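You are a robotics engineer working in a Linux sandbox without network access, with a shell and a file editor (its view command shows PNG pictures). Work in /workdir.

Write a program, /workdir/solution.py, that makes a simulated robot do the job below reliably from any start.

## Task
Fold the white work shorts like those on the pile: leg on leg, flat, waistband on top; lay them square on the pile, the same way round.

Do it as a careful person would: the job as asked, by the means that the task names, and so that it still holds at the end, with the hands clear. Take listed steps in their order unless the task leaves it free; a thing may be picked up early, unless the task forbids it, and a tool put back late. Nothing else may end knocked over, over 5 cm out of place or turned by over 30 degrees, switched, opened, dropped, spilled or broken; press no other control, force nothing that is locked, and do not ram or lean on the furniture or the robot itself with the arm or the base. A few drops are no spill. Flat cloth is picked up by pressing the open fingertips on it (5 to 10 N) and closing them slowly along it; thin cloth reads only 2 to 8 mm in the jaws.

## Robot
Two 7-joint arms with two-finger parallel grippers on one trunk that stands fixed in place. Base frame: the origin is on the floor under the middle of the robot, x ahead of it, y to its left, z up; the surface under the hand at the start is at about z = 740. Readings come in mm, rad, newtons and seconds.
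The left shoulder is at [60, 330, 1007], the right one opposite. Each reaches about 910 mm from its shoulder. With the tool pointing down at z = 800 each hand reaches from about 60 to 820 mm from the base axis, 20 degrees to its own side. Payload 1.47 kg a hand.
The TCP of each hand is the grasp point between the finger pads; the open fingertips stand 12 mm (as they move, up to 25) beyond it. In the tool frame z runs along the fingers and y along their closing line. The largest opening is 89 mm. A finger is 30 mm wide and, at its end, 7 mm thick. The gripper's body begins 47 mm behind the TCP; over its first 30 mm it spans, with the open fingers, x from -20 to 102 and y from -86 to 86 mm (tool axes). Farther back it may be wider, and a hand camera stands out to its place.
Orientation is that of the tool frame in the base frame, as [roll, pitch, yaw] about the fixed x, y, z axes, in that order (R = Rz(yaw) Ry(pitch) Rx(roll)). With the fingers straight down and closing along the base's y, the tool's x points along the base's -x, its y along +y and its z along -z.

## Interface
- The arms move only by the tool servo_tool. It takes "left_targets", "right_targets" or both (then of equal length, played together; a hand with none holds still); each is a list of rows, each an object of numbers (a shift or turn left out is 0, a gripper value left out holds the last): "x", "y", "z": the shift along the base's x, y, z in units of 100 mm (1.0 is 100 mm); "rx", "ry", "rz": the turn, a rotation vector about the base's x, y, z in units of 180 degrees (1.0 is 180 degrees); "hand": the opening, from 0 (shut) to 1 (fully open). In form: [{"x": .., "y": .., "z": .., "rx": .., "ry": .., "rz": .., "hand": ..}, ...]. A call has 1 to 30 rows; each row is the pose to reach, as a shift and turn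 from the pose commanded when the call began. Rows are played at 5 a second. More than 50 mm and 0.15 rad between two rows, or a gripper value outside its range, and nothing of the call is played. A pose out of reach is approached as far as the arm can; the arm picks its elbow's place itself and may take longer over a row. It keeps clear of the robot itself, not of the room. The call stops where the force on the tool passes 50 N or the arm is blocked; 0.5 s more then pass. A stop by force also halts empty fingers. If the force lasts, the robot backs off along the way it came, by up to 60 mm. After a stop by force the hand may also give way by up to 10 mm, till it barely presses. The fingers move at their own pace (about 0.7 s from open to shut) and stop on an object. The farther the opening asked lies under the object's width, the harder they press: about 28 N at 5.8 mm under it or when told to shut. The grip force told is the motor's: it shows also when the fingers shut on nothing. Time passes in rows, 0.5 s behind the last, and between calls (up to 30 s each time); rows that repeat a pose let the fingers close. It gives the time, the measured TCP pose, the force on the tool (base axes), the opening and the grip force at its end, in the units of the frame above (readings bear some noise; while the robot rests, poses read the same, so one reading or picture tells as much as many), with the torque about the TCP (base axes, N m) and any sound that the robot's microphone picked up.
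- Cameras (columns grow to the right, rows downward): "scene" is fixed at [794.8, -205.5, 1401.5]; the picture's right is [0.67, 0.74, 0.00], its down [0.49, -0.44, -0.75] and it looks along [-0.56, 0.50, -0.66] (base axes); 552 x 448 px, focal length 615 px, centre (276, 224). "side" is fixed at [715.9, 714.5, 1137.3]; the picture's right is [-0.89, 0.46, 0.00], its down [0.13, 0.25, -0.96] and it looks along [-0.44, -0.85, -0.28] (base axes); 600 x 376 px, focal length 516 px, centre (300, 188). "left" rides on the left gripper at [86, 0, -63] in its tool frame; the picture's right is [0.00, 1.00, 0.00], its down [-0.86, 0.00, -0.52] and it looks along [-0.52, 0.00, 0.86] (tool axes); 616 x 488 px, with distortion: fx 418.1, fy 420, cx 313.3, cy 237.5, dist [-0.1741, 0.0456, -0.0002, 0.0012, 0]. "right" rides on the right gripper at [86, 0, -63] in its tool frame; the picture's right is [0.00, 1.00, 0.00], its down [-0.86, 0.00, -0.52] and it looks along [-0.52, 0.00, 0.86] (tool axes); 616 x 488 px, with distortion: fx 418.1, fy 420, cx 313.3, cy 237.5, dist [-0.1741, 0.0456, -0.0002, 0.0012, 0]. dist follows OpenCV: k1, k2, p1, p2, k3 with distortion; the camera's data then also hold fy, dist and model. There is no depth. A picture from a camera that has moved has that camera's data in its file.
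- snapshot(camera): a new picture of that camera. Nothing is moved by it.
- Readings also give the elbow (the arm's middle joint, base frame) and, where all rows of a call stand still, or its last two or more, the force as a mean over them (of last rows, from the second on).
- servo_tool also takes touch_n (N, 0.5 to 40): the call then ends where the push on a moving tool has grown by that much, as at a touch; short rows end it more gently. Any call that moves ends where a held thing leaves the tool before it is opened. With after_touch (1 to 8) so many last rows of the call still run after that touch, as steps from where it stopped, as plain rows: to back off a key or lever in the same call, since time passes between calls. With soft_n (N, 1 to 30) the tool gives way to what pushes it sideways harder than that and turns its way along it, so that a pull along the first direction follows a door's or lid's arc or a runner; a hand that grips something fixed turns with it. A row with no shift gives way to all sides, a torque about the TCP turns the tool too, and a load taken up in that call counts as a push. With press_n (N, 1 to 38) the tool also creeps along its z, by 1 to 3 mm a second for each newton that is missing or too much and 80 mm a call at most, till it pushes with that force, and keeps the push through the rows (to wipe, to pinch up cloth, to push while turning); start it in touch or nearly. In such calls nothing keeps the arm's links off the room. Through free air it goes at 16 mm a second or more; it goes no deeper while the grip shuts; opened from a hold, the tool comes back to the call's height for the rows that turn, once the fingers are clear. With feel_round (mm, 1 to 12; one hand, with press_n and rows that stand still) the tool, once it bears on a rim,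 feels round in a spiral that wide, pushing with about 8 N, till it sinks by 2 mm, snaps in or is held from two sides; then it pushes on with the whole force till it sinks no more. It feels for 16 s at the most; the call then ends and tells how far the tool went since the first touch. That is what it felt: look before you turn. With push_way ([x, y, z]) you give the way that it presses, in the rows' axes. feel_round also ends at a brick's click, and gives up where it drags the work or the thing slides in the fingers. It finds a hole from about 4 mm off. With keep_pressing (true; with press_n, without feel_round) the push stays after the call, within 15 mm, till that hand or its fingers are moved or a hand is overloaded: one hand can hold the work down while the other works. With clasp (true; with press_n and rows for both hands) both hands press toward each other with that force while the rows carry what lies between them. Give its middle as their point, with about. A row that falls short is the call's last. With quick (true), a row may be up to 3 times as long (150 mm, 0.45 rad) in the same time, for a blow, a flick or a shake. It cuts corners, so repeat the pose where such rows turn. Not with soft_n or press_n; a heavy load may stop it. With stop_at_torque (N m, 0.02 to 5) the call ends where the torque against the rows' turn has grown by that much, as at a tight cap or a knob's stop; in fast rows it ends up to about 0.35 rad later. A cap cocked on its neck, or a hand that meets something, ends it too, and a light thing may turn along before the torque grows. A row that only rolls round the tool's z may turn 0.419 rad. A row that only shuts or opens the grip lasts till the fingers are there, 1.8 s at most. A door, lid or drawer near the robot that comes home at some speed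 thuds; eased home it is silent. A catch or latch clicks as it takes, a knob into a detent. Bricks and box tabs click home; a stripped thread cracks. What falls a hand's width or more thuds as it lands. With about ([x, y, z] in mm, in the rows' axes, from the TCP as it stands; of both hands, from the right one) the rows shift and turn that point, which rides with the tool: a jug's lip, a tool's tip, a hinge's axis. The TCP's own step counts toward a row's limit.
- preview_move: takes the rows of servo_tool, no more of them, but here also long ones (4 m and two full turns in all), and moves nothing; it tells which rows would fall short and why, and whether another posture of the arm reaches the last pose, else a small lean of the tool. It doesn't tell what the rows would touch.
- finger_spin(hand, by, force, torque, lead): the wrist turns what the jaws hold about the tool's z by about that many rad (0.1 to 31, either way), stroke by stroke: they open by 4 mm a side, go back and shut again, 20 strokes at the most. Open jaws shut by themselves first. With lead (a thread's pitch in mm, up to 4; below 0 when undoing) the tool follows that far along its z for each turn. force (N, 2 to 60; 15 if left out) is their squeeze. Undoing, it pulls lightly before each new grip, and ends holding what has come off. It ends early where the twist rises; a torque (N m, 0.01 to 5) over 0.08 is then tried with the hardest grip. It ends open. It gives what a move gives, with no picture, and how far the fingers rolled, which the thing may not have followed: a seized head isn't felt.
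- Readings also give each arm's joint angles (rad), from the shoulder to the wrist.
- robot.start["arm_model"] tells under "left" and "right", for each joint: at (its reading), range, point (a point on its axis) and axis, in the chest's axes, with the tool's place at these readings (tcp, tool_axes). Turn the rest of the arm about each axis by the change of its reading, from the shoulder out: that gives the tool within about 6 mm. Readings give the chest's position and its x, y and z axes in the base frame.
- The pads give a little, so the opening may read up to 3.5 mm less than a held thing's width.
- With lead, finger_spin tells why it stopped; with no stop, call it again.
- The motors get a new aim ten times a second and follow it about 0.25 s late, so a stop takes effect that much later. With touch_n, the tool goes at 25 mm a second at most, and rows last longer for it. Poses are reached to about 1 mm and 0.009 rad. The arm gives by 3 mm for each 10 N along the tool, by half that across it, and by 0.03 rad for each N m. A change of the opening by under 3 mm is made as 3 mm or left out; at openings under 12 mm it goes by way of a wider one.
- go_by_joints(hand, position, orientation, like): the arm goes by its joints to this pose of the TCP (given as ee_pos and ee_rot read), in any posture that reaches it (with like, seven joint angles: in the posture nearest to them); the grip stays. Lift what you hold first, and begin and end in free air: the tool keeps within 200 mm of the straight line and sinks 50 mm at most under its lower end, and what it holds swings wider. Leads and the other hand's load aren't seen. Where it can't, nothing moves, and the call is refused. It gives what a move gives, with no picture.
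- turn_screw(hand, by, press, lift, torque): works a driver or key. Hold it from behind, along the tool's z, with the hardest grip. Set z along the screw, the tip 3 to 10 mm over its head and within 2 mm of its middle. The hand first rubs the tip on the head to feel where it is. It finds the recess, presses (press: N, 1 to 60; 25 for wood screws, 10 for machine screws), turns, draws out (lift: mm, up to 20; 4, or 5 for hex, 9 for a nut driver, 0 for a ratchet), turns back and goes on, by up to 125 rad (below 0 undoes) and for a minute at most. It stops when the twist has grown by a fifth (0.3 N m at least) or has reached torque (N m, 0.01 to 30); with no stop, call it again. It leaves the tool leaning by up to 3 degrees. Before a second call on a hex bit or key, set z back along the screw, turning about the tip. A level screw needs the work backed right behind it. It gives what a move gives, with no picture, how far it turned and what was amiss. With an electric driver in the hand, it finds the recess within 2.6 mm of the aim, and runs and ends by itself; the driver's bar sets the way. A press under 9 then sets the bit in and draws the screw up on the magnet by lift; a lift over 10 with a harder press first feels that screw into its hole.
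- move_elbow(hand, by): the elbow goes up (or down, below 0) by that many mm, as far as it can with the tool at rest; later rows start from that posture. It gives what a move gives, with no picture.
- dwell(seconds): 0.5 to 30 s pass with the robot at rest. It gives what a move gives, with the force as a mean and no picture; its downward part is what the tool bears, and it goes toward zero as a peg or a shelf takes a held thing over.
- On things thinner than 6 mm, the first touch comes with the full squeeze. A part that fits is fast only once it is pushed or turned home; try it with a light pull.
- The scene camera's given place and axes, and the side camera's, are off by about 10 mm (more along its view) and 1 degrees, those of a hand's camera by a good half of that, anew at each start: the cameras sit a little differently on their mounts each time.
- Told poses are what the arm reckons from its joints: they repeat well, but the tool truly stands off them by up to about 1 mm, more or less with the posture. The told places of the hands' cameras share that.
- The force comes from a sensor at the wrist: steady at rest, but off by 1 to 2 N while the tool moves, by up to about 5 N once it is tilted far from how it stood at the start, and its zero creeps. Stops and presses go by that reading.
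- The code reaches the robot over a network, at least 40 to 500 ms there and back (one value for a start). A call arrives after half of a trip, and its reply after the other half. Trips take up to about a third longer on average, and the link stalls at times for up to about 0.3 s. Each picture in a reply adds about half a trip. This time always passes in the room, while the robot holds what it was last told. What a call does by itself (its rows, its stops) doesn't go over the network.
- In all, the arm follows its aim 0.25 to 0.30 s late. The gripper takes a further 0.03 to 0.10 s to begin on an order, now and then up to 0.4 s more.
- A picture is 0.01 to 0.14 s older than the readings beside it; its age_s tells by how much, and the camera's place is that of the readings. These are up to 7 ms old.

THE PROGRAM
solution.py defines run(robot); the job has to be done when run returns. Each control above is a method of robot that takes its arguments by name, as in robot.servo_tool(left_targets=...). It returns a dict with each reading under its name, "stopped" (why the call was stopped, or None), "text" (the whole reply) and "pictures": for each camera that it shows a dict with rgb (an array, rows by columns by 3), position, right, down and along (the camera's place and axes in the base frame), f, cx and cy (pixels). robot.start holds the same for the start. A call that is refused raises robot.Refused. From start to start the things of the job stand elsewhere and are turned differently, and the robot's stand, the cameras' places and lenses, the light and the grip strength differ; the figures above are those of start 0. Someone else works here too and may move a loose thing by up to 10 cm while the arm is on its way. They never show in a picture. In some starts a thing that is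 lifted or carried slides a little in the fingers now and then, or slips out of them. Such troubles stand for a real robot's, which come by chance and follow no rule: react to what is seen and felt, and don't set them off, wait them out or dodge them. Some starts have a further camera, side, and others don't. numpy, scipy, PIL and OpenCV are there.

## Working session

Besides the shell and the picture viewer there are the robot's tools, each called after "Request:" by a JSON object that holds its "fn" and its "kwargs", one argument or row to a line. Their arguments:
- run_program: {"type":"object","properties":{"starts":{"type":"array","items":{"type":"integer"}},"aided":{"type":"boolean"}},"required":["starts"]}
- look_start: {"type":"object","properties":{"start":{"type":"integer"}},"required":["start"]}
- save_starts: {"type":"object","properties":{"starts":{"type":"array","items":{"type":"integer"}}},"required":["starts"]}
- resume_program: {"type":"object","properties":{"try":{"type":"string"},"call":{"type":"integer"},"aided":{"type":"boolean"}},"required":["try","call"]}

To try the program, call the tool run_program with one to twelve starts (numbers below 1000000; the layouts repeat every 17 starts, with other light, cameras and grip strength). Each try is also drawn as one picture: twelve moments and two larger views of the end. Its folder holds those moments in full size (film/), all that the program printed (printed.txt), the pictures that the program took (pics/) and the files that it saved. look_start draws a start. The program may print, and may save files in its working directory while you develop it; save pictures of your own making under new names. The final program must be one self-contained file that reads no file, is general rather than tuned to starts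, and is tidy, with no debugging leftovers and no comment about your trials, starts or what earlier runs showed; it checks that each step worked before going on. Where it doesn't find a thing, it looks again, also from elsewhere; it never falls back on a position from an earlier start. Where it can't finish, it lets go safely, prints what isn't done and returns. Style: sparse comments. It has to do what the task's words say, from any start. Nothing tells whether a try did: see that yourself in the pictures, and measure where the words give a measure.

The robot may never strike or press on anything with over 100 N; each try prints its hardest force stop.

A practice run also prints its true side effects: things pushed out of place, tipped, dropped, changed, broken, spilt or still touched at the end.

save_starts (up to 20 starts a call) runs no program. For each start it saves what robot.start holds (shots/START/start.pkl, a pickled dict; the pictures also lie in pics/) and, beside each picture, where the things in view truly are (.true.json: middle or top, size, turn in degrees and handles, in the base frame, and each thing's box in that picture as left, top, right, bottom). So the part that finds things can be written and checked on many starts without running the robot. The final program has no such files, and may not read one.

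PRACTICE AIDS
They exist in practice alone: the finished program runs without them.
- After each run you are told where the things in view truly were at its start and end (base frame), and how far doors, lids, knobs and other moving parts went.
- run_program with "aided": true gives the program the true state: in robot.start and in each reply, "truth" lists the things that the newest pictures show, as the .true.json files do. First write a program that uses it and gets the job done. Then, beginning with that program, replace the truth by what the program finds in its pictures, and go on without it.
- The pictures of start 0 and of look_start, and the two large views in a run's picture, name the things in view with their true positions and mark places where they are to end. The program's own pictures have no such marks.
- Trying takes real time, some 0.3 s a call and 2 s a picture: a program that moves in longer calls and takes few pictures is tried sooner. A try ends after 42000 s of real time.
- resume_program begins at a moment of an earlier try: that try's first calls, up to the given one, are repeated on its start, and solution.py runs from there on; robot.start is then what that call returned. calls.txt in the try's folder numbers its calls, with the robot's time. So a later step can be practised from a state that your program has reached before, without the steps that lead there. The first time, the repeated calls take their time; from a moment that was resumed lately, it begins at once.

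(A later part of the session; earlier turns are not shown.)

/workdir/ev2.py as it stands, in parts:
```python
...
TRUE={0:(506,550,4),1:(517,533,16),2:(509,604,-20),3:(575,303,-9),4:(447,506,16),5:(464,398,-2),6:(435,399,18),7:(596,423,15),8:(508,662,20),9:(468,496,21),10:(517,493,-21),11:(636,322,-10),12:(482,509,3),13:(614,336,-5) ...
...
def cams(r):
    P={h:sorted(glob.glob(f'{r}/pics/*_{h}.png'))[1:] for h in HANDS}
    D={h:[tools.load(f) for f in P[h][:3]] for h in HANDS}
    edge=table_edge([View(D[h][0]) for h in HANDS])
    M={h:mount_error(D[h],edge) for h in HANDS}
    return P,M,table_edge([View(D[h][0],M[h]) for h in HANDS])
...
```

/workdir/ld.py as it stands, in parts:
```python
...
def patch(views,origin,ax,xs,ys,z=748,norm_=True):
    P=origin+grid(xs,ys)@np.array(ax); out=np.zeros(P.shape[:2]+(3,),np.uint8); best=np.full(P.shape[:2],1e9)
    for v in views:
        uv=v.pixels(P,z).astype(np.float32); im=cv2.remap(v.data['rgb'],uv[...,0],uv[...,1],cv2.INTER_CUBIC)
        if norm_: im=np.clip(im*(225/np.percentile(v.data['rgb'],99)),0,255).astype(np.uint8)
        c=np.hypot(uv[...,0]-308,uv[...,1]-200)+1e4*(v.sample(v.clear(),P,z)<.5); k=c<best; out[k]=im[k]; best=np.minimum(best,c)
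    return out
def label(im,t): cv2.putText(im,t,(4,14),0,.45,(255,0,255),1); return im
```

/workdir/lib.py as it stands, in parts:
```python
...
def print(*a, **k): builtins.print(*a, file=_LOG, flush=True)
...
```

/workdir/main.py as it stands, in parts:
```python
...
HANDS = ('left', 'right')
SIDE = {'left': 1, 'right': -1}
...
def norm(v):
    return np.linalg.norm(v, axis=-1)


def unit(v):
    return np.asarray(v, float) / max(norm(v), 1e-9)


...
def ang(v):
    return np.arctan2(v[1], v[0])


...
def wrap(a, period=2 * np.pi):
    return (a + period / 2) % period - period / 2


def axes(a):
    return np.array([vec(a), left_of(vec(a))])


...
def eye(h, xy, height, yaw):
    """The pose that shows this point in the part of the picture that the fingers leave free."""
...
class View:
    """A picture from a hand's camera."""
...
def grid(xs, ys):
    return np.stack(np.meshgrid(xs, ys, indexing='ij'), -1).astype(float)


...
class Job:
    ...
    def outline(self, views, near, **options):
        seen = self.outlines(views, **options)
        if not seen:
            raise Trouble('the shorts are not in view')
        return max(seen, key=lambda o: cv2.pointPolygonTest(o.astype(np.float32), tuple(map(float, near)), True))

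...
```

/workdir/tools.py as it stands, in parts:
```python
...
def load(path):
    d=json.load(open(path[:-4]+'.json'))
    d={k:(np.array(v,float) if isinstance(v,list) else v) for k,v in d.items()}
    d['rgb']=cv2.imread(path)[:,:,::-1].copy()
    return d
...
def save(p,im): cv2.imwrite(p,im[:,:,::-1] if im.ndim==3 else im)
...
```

View /workdir/pics/s1.png

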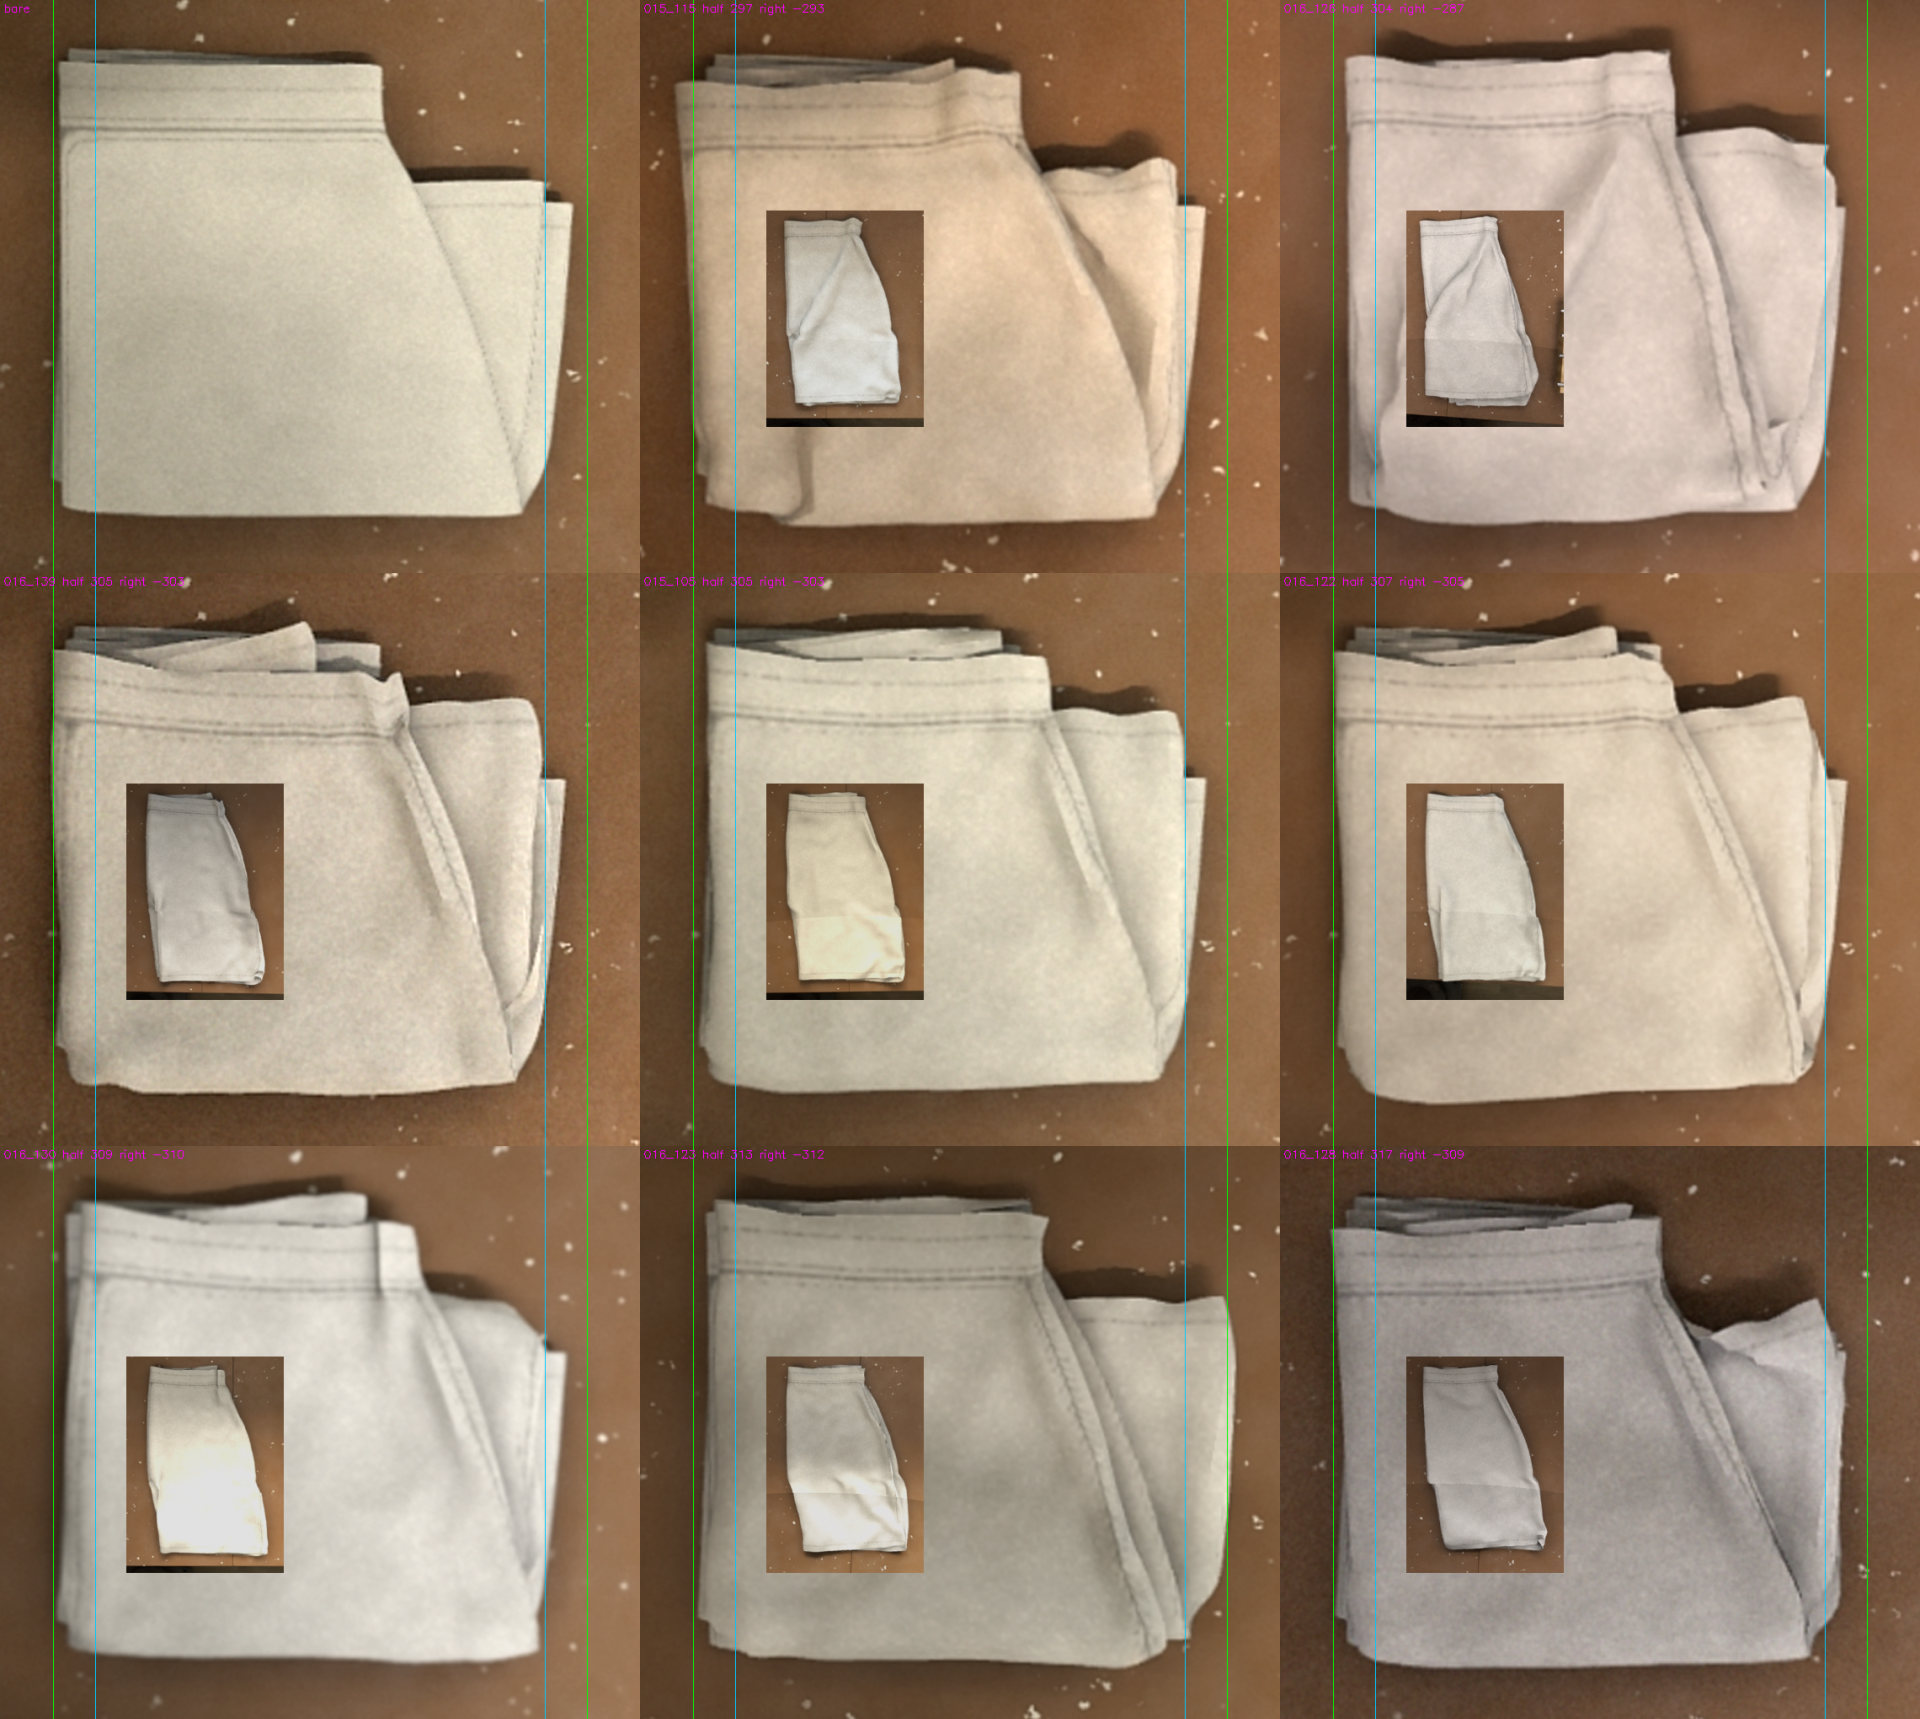

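```bash
cd /workdir; python3 - <<'E'
import pickle,cv2,numpy as np,tools
from ld import *
R=pickle.load(open('/tmp/s7.pkl','rb'))
R=sorted(R,key=lambda x:-x['loc'][:,1].min())
ims=[]
for x in R:
    o=x['flat']; W={h:o[np.argmax(o@(1,SIDE[h]*.8))] for h in HANDS}
    fr=axes(ang(W['left']-W['right'])-np.pi/2); top=(W['left']+W['right'])/2; L=(o-top)@fr.T
    hem=L[np.argmax(-L[:,1]-L[:,0])]; hl=L[np.argmax(L[:,1]-L[:,0])]
    inner=(x['inner']-top)@fr.T
    rot=np.degrees(wrap(ang(x['fr'][0])-ang(fr[0])))
    print(x['name'],x['lay'],'right %.0f'%x['loc'][:,1].min(),'jut %.0f'%x['jut'],'| hemR',hem.round().astype(int),'maxR %.0f'%L[:,1].min(),'hemL',hl.round().astype(int),'inner',inner.round().astype(int),'rot %.1f'%rot,'waist %.0f'%norm(W['left']-W['right']))
    im=x['fin'][:,540:].copy()
    for b in range(120,175,10): cv2.line(im,(int((190+b)*2-540),640),(int((190+b)*2-540),680),(0,255,0) if b!=150 else (255,0,0),1)
    cv2.line(im,(int((190+133.5)*2-540),0),(int((190+133.5)*2-540),100),(0,200,255),1)
    ims.append(label(im,f"{x['name']} {x['loc'][:,1].min():.0f}"))
tools.save('pics/s1.png',tools.grid(ims,9,220,680))
E
```

```text
016_126 7 right -287 jut 16 | hemR [-463 -274] maxR -304 hemL [-430  325] inner [-246  -12] rot -0.0 waist 356
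015_115 13 right -293 jut 3 | hemR [-460 -285] maxR -295 hemL [-455  302] inner [-249   -2] rot -1.1 waist 360
016_139 3 right -303 jut 0 | hemR [-473 -275] maxR -279 hemL [-458  300] inner [-246    6] rot -1.2 waist 363
015_105 3 right -303 jut 0 | hemR [-460 -282] maxR -286 hemL [-451  270] inner [-251   12] rot 0.9 waist 360
016_122 3 right -305 jut 0 | hemR [-465 -296] maxR -299 hemL [-458  284] inner [-257   -1] rot 1.6 waist 353
016_134 15 right -307 jut 1 | hemR [-468 -288] maxR -293 hemL [-456  302] inner [-249    2] rot -1.1 waist 383
015_104 2 right -308 jut 3 | hemR [-469 -278] maxR -288 hemL [-460  266] inner [-247    9] rot -2.0 waist 382
016_128 9 right -309 jut 7 | hemR [-467 -301] maxR -305 hemL [-452  313] inner [-259   -6] rot -0.3 waist 370
016_130 11 right -310 jut 0 | hemR [-461 -303] maxR -304 hemL [-462  273] inner [-256    2] rot 2.6 waist 359
016_125 6 right -311 jut 10 | hemR [-469 -276] maxR -279 hemL [-451  264] inner [-247   -1] rot -2.3 waist 362
016_127 8 right -312 jut 3 | hemR [-462 -283] maxR -300 hemL [-461  244] inner [-244    1] rot -0.4 waist 379
015_112 10 right -312 jut 1 | hemR [-464 -305] maxR -308 hemL [-452  248] inner [-251   -9] rot 1.2 waist 376
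015_107 5 right -312 jut 0 | hemR [-456 -295] maxR -298 hemL [-460  304] inner [-249    6] rot 1.1 waist 377
016_123 4 right -312 jut 0 | hemR [-449 -295] maxR -300 hemL [-442  310] inner [-241    8] rot 0.3 waist 378
015_114 12 right -315 jut 1 | hemR [-461 -298] maxR -304 hemL [-458  258] inner [-246   -9] rot 0.1 waist 368
015_118 16 right -315 jut 0 | hemR [-474 -283] maxR -292 hemL [-458  258] inner [-252   -1] rot -2.2 waist 374
016_147 11 right -320 jut 0 | hemR [-459 -302] maxR -306 hemL [-462  307] inner [-255    6] rot 1.0 waist 353
015_110 8 right -320 jut 13 | hemR [-467 -292] maxR -303 hemL [-452  266] inner [-249   -6] rot -2.0 waist 369
016_120 1 right -321 jut 8 | hemR [-461 -280] maxR -292 hemL [-459  239] inner [-239    6] rot -3.8 waist 384
015_103 1 right -321 jut 0 | hemR [-432 -294] maxR -295 hemL [-462  304] inner [-245   14] rot 0.2 waist 373
016_119 0 right -323 jut 8 | hemR [-460 -308] maxR -310 hemL [-455  305] inner [-245  -11] rot -1.2 waist 362
015_116 14 right -324 jut 8 | hemR [-469 -283] maxR -287 hemL [-465  263] inner [-244    8] rot -2.9 waist 374
015_103 1 right -326 jut 7 | hemR [-457 -310] maxR -310 hemL [-459  253] inner [-252  -10] rot -0.1 waist 379
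016_126 7 right -327 jut 15 | hemR [-461 -300] maxR -301 hemL [-446  265] inner [-242  -10] rot -4.5 waist 377
015_102 0 right -332 jut 17 | hemR [-461 -299] maxR -299 hemL [-455  270] inner [-243   -6] rot -3.9 waist 379
```

View /workdir/pics/s1.png

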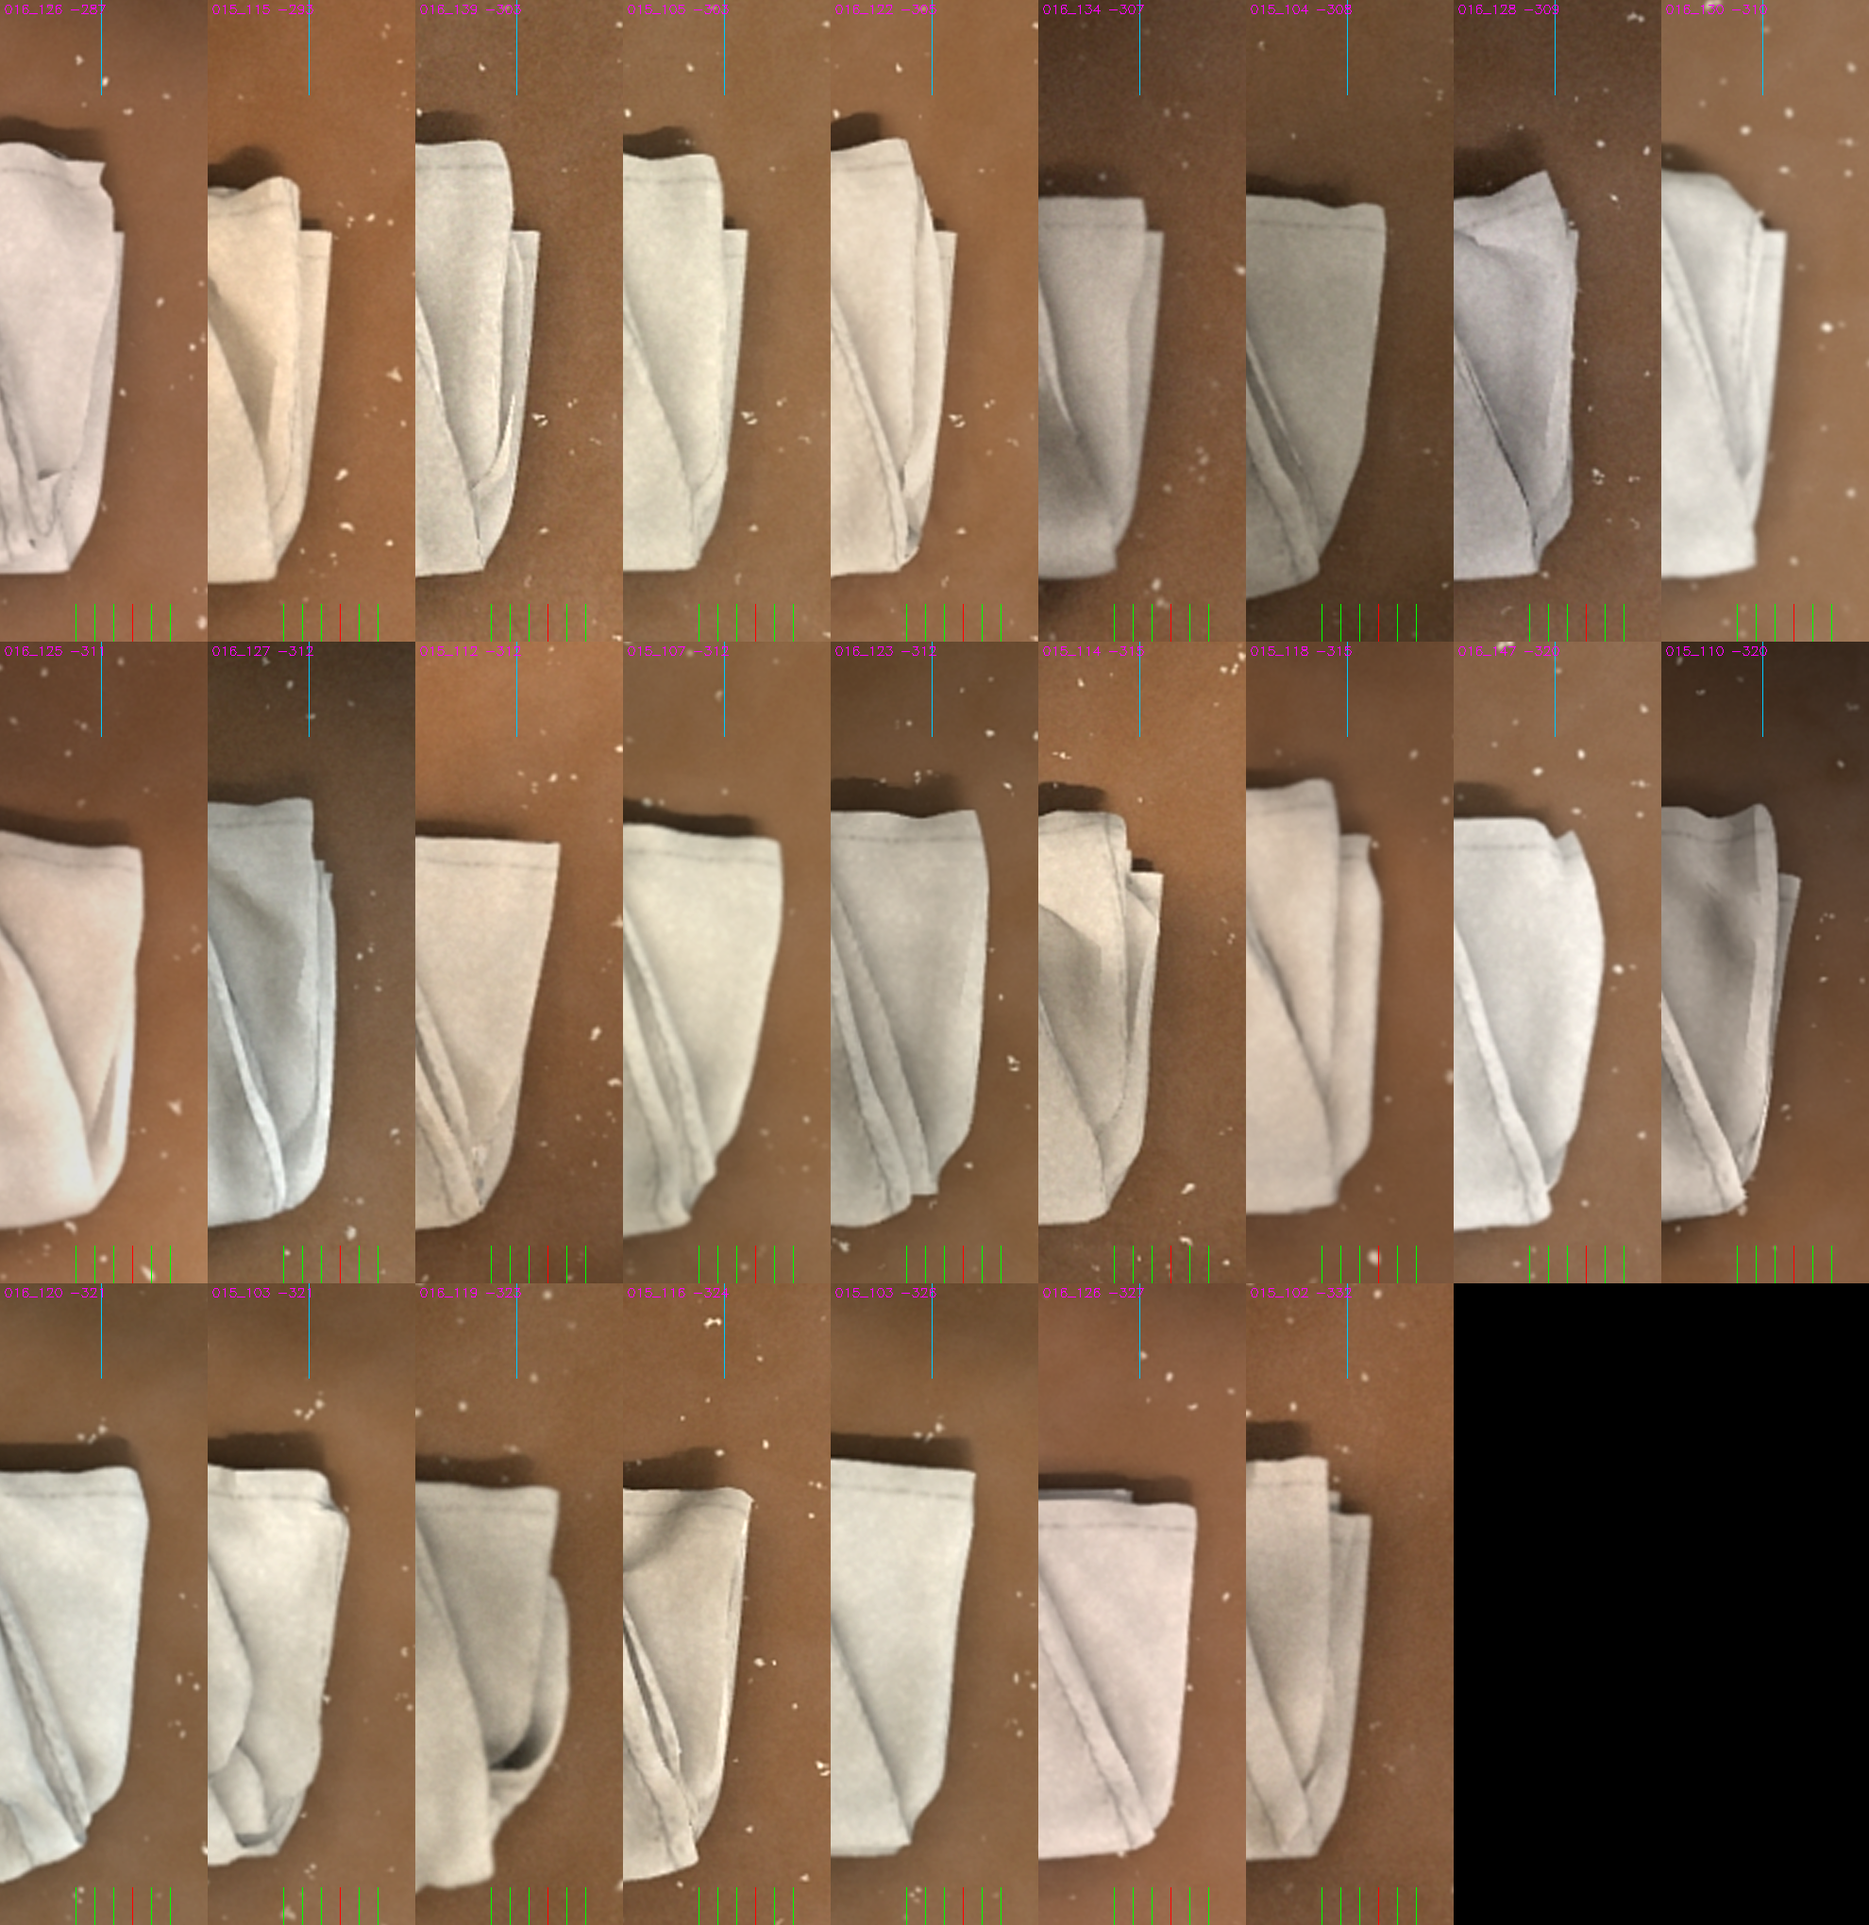

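```bash
cd /workdir; cat > /tmp/s8.py <<'E'
import sys,glob; sys.path.insert(0,'/workdir'); sys.argv=sys.argv[:1]
from ld import *
from ev2 import cams, TRUE
ims=[]
for r,t in (('runs/016_start119',(506,550,4)),('runs/016_start123',(447,506,16)),('runs/015_start112',(517,493,-21))):
    P,M,edge=cams(r); c=np.array(t[:2],float); A=axes(np.radians(t[2]))
    V=[View(tools.load(f),M['left']) for f in P['left'][:4]]
    j=Job.__new__(Job); j.edge=edge
    rays=[]
    for v in V:
        o=j.outline([v],c,z=765,with_pile=True); L=(o-c)@A.T
        k=np.argmax(np.where(norm(L-(50,-148))<25,L@(.7,-1),-1e9))
        a=np.r_[L[k],765]; cam=np.r_[(v.place[:2]-c)@A.T,v.place[2]]
        rays.append((a,unit(cam-a))); 
        ims.append(label(patch([v],c,A,np.arange(175,-175,-.9),np.arange(200,-200,-.9),765),f'{r[-3:]} cam {cam.round()}'))
        for s in (1,-1):
            cv2.line(ims[-1],(int((200-s*158.5)/.9),0),(int((200-s*158.5)/.9),400),(0,255,0)); cv2.line(ims[-1],(0,int((175-s*139)/.9)),(500,int((175-s*139)/.9)),(0,255,0))
    S=sum(np.eye(3)-np.outer(d,d) for a,d in rays); b=sum((np.eye(3)-np.outer(d,d))@a for a,d in rays)
    print(r,'hem corner',np.linalg.solve(S,b).round(1),[a[:2].round().tolist() for a,d in rays])
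tools.save('pics/s1.png',tools.grid(ims,4,ims[0].shape[1],ims[0].shape[0]))
E
python3 /tmp/s8.py; python3 -c "
import json,glob
d=json.load(open(glob.glob('/workdir/shots/0/pics/*left*.true.json')[0]))
for t in (d if isinstance(d,list) else d.get('things',d)): print(t)" | cut -c1-700
```

```text
runs/016_start119 hem corner [  47.2 -154.1  759.2] [[47.0, -154.0], [45.0, -152.0], [47.0, -155.0], [46.0, -153.0]]
runs/016_start123 hem corner [  49.2 -153.1  758. ] [[48.0, -153.0], [48.0, -151.0], [48.0, -153.0], [49.0, -151.0]]
runs/015_start112 hem corner [  48.3 -152.7  754.1] [[47.0, -152.0], [47.0, -149.0], [48.0, -153.0], [48.0, -149.0]]
{'name': 'white work shorts', 'centre': [481.0, 145.0, 773.0], 'corners': [[351.0, 152.0, 743.0], [446.0, 14.0, 748.0], [582.0, 53.0, 750.0], [552.0, 254.0, 742.0]], 'top_z': 860.0, 'own_corners': [[438.0, 168.0, 741.0], [410.0, 54.0, 741.0], [511.0, 9.0, 745.0], [578.0, 145.0, 743.0]], 'lies_open': 0.19, 'neck': [480.0, 65.0, 741.0], 'box': [-17, -33, 193, 228]}
{'name': 'folded white work shorts', 'centre': [506.0, 550.0, 764.0], 'size': [317.0, 278.0, 16.0], 'yaw': -86.0, 'tilt': 0, 'foot_top_z': [756.0, 772.0], 'box': [358, -36, 646, 278]}
{'name': 'folded white work shorts', 'centre': [499.0, 550.0, 748.0], 'size': [317.0, 278.0, 16.0], 'yaw': -88.0, 'tilt': 0, 'foot_top_z': [737.0, 758.0], 'box': [479, 208, 646, 270]}
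{'name': 'guide rod', 'centre': [430.0, -420.0, 772.0], 'size': [178.0, 14.0, 14.0], 'yaw': -90.0, 'tilt': 0, 'foot_top_z': [765.0, 779.0]}
{'name': 'press roller', 'centre': [370.0, -420.0, 772.0], 'size': [182.0, 24.0, 24.0], 'yaw': -90.0, 'tilt': 0, 'foot_top_z': [760.0, 784.0]}
{'name': 'roller rest', 'centre': [395.0, -420.0, 758.0], 'size': [166.0, 230.0, 36.0], 'yaw': -90.0, 'tilt': 0, 'foot_top_z': [740.0, 776.0]}
{'name': 'ribbed paste roller', 'centre': [300.0, -420.0, 772.0], 'size': [182.0, 44.0, 44.0], 'yaw': -90.0, 'tilt': 0, 'foot_top_z': [750.0, 794.0]}
{'name': 'roll spindle', 'centre': [490.0, -427.0, 772.0], 'size': [202.0, 22.0, 22.0], 'yaw': -90.0, 'tilt': 0, 'foot_top_z': [761.0, 783.0]}
```

View /workdir/pics/s1.png

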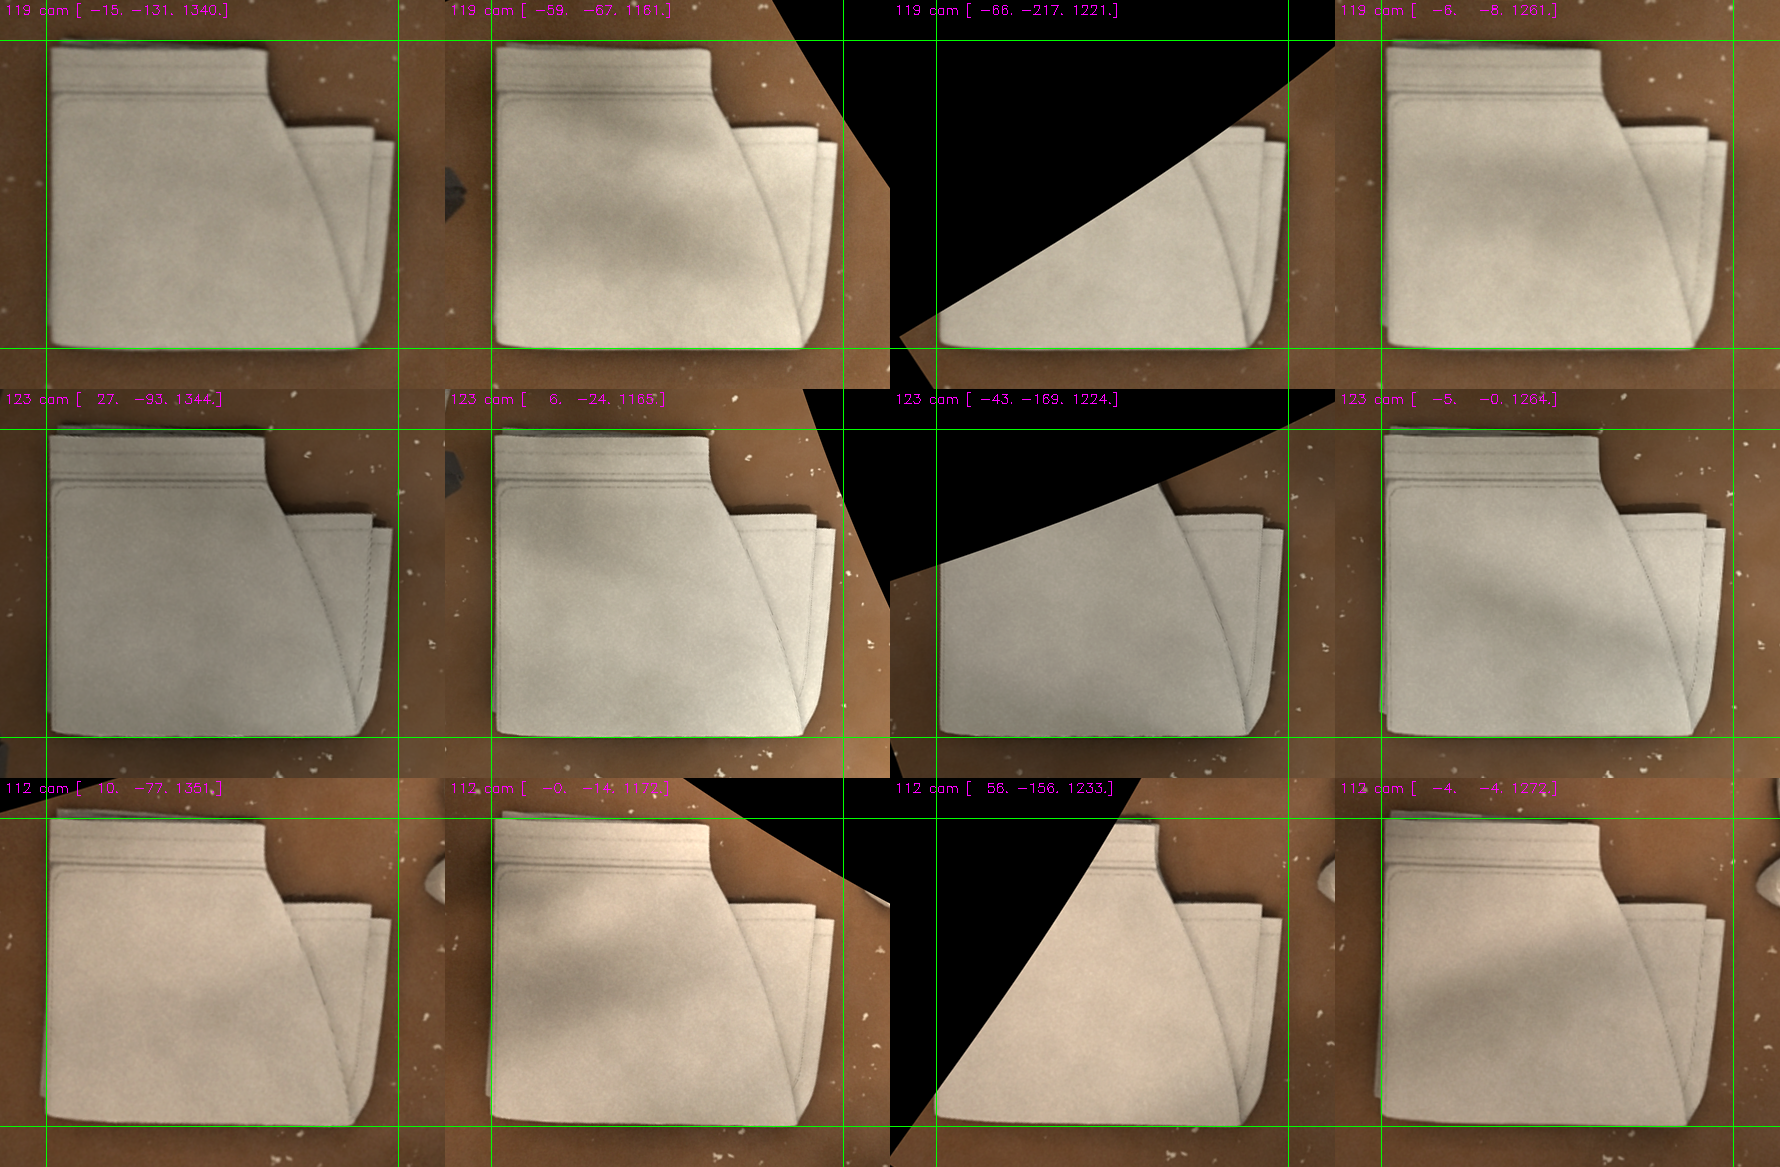

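```bash
cd /workdir; cat > /tmp/s9.py <<'E'
import pickle,numpy as np,itertools,sys
sys.path.insert(0,'/workdir')
from main import *
R=pickle.load(open('/tmp/s7.pkl','rb'))
R=sorted(R,key=lambda x:-x['loc'][:,1].min())
Y=np.array([-129,-129,-134,-133,-134,-135,-154,-140,-132,-149,-145,-156,-165,-162,-143,-152,-158,-141,-152,-154,-155,-148,-156,-153,-129.])
F={}
for x,y in zip(R,Y):
    l=x['loc']; hem=l[np.argmax(l@(-1,-1))]; hin=l[np.argmax(l@(-1,.6))]; top=l[np.argmax(l@(1,1.2))]; cor=l[np.argmax(l@(1,-.35))]
    f=dict(right=l[:,1].min(),hemx=hem[0],hemy=hem[1],hinx=hin[0],hiny=hin[1],topy=top[1],corx=cor[0],cory=cor[1],gap=x['gap'],tilt=hem[0]-hin[0],
      mid=l[np.abs(l[:,0]+100)<3,1].min(),up=l[np.abs(l[:,0]-100)<3,1].min(),y0=x['inner'][1],outl=norm(hem-(0,-x['gap'])))
    for k,v in f.items(): F.setdefault(k,[]).append(v)
    print(x['name'],x['lay'],int(y),{k:int(v) for k,v in f.items() if k in('right','hemx','hinx','hiny','topy','gap','mid','up')})
F={k:np.array(v) for k,v in F.items()}
print({k:round(np.corrcoef(v,Y)[0,1],2) for k,v in F.items()},Y.std())
out=[]
for n in (1,2,3):
  for c in itertools.combinations(F,n):
    A=np.c_[np.array([F[k]-F[k].mean() for k in c]).T,np.ones(len(Y))]; w=np.linalg.lstsq(A,Y,rcond=None)[0]
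    H=np.diag(A@np.linalg.pinv(A)); out.append((n,round(np.sqrt(np.mean(((A@w-Y)/(1-H))**2)),1),c,w.round(2).tolist()))
for n in (1,2,3): print(*sorted(o for o in out if o[0]==n)[:3],sep='\n')
E
python3 /tmp/s9.py | sed 's/np.float64//g'
```

```text
016_126 7 -129 {'right': -287, 'hemx': -215, 'hinx': -189, 'hiny': 0, 'topy': 15, 'gap': 248, 'mid': -277, 'up': -220}
015_115 13 -129 {'right': -292, 'hemx': -206, 'hinx': -212, 'hiny': -24, 'topy': 2, 'gap': 267, 'mid': -288, 'up': -241}
016_139 3 -134 {'right': -302, 'hemx': -232, 'hinx': -230, 'hiny': -39, 'topy': -5, 'gap': 263, 'mid': -291, 'up': -245}
015_105 3 -133 {'right': -303, 'hemx': -229, 'hinx': -222, 'hiny': -35, 'topy': -7, 'gap': 274, 'mid': -297, 'up': -247}
016_122 3 -134 {'right': -304, 'hemx': -219, 'hinx': -231, 'hiny': -44, 'topy': -4, 'gap': 274, 'mid': -296, 'up': -248}
016_134 15 -135 {'right': -306, 'hemx': -226, 'hinx': -216, 'hiny': -44, 'topy': 1, 'gap': 267, 'mid': -291, 'up': -240}
015_104 2 -154 {'right': -307, 'hemx': -220, 'hinx': -221, 'hiny': -39, 'topy': 3, 'gap': 274, 'mid': -301, 'up': -245}
016_128 9 -140 {'right': -309, 'hemx': -214, 'hinx': -208, 'hiny': -48, 'topy': 6, 'gap': 271, 'mid': -294, 'up': -240}
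016_130 11 -132 {'right': -310, 'hemx': -221, 'hinx': -223, 'hiny': -40, 'topy': -10, 'gap': 277, 'mid': -298, 'up': -253}
016_125 6 -149 {'right': -310, 'hemx': -214, 'hinx': -219, 'hiny': -49, 'topy': 9, 'gap': 278, 'mid': -297, 'up': -250}
016_127 8 -145 {'right': -311, 'hemx': -213, 'hinx': -227, 'hiny': -46, 'topy': 2, 'gap': 275, 'mid': -300, 'up': -243}
015_112 10 -156 {'right': -311, 'hemx': -208, 'hinx': -222, 'hiny': -46, 'topy': 0, 'gap': 270, 'mid': -299, 'up': -240}
015_107 5 -165 {'right': -312, 'hemx': -210, 'hinx': -216, 'hiny': -44, 'topy': -1, 'gap': 277, 'mid': -298, 'up': -250}
016_123 4 -162 {'right': -312, 'hemx': -216, 'hinx': -217, 'hiny': -44, 'topy': -5, 'gap': 284, 'mid': -310, 'up': -257}
015_114 12 -143 {'right': -314, 'hemx': -211, 'hinx': -224, 'hiny': -48, 'topy': 1, 'gap': 277, 'mid': -302, 'up': -243}
015_118 16 -152 {'right': -315, 'hemx': -213, 'hinx': -217, 'hiny': -45, 'topy': 0, 'gap': 284, 'mid': -305, 'up': -257}
016_147 11 -158 {'right': -320, 'hemx': -206, 'hinx': -228, 'hiny': -47, 'topy': -1, 'gap': 274, 'mid': -305, 'up': -243}
015_110 8 -141 {'right': -320, 'hemx': -195, 'hinx': -229, 'hiny': -56, 'topy': 12, 'gap': 269, 'mid': -301, 'up': -238}
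016_120 1 -152 {'right': -320, 'hemx': -202, 'hinx': -215, 'hiny': -63, 'topy': 8, 'gap': 273, 'mid': -303, 'up': -246}
015_103 1 -154 {'right': -320, 'hemx': -180, 'hinx': -211, 'hiny': -62, 'topy': -4, 'gap': 265, 'mid': -306, 'up': -242}
016_119 0 -155 {'right': -322, 'hemx': -197, 'hinx': -229, 'hiny': -55, 'topy': 7, 'gap': 272, 'mid': -304, 'up': -238}
015_116 14 -148 {'right': -324, 'hemx': -212, 'hinx': -230, 'hiny': -48, 'topy': 7, 'gap': 275, 'mid': -305, 'up': -243}
015_103 1 -156 {'right': -325, 'hemx': -199, 'hinx': -224, 'hiny': -60, 'topy': 7, 'gap': 277, 'mid': -306, 'up': -246}
016_126 7 -153 {'right': -326, 'hemx': -192, 'hinx': -221, 'hiny': -63, 'topy': 15, 'gap': 274, 'mid': -306, 'up': -242}
015_102 0 -129 {'right': -332, 'hemx': -187, 'hinx': -225, 'hiny': -61, 'topy': 17, 'gap': 266, 'mid': -311, 'up': -239}
{'right': (0.48), 'hemx': (-0.3), 'hemy': (0.47), 'hinx': (0.14), 'hiny': (0.46), 'topy': (0.06), 'corx': (0.05), 'cory': (0.62), 'gap': (-0.53), 'tilt': (-0.33), 'mid': (0.58), 'up': (0.38), 'y0': (-0.22), 'outl': (0.32)} 10.973130820326531
(1, (9.2), ('cory',), [1.12, -145.52])
(1, (9.7), ('mid',), [0.88, -145.52])
(1, (9.9), ('gap',), [-0.81, -145.52])
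(2, (8.8), ('hiny', 'cory'), [0.28, 0.98, -145.52])
(2, (9.2), ('corx', 'cory'), [1.04, 1.2, -145.52])
(2, (9.2), ('corx', 'gap'), [-2.52, -1.25, -145.52])
(3, (8.6), ('right', 'hemx', 'outl'), [1.36, 5.82, 6.45, -145.52])
(3, (9.0), ('corx', 'gap', 'outl'), [-2.01, -1.2, 0.31, -145.52])
(3, (9.1), ('hinx', 'hiny', 'cory'), [-0.05, 0.3, 0.97, -145.52])
```

```bash
cd /workdir && cmp solution.py main_016.py && echo same && wc -l solution.py && ls runs | tail -30 && cat seq2.py
```

```text
same
944 solution.py
014_start36
014_start38
014_start49
014_start5
014_start7
014_start8
015_start102
015_start103
015_start104
015_start105
015_start107
015_start110
015_start112
015_start113
015_start114
015_start115
015_start116
015_start118
016_start119
016_start120
016_start122
016_start123
016_start125
016_start126
016_start127
016_start128
016_start130
016_start134
016_start139
016_start147
import sys, glob, numpy as np, tools
from main import *
from ld import patch, label
r=sys.argv[1]; a,b=int(sys.argv[2]),int(sys.argv[3]); sys.argv=sys.argv[:2]
from ev2 import cams
P,M,edge=cams(r)
F=sorted(P['left'][3:]+P['right'][3:])[a:b]; ims=[]
for f in F:
    h='left' if 'left' in f else 'right'; v=View(tools.load(f),M[h])
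    ims.append(label(v.data['rgb'].copy(),f.split('/')[-1][:-4]+' '+str(v.data['position'].round().astype(int).tolist())))
print(len(P['left'])+len(P['right'])-6)
tools.save('pics/s1.png',tools.grid(ims,4,462,366))
```

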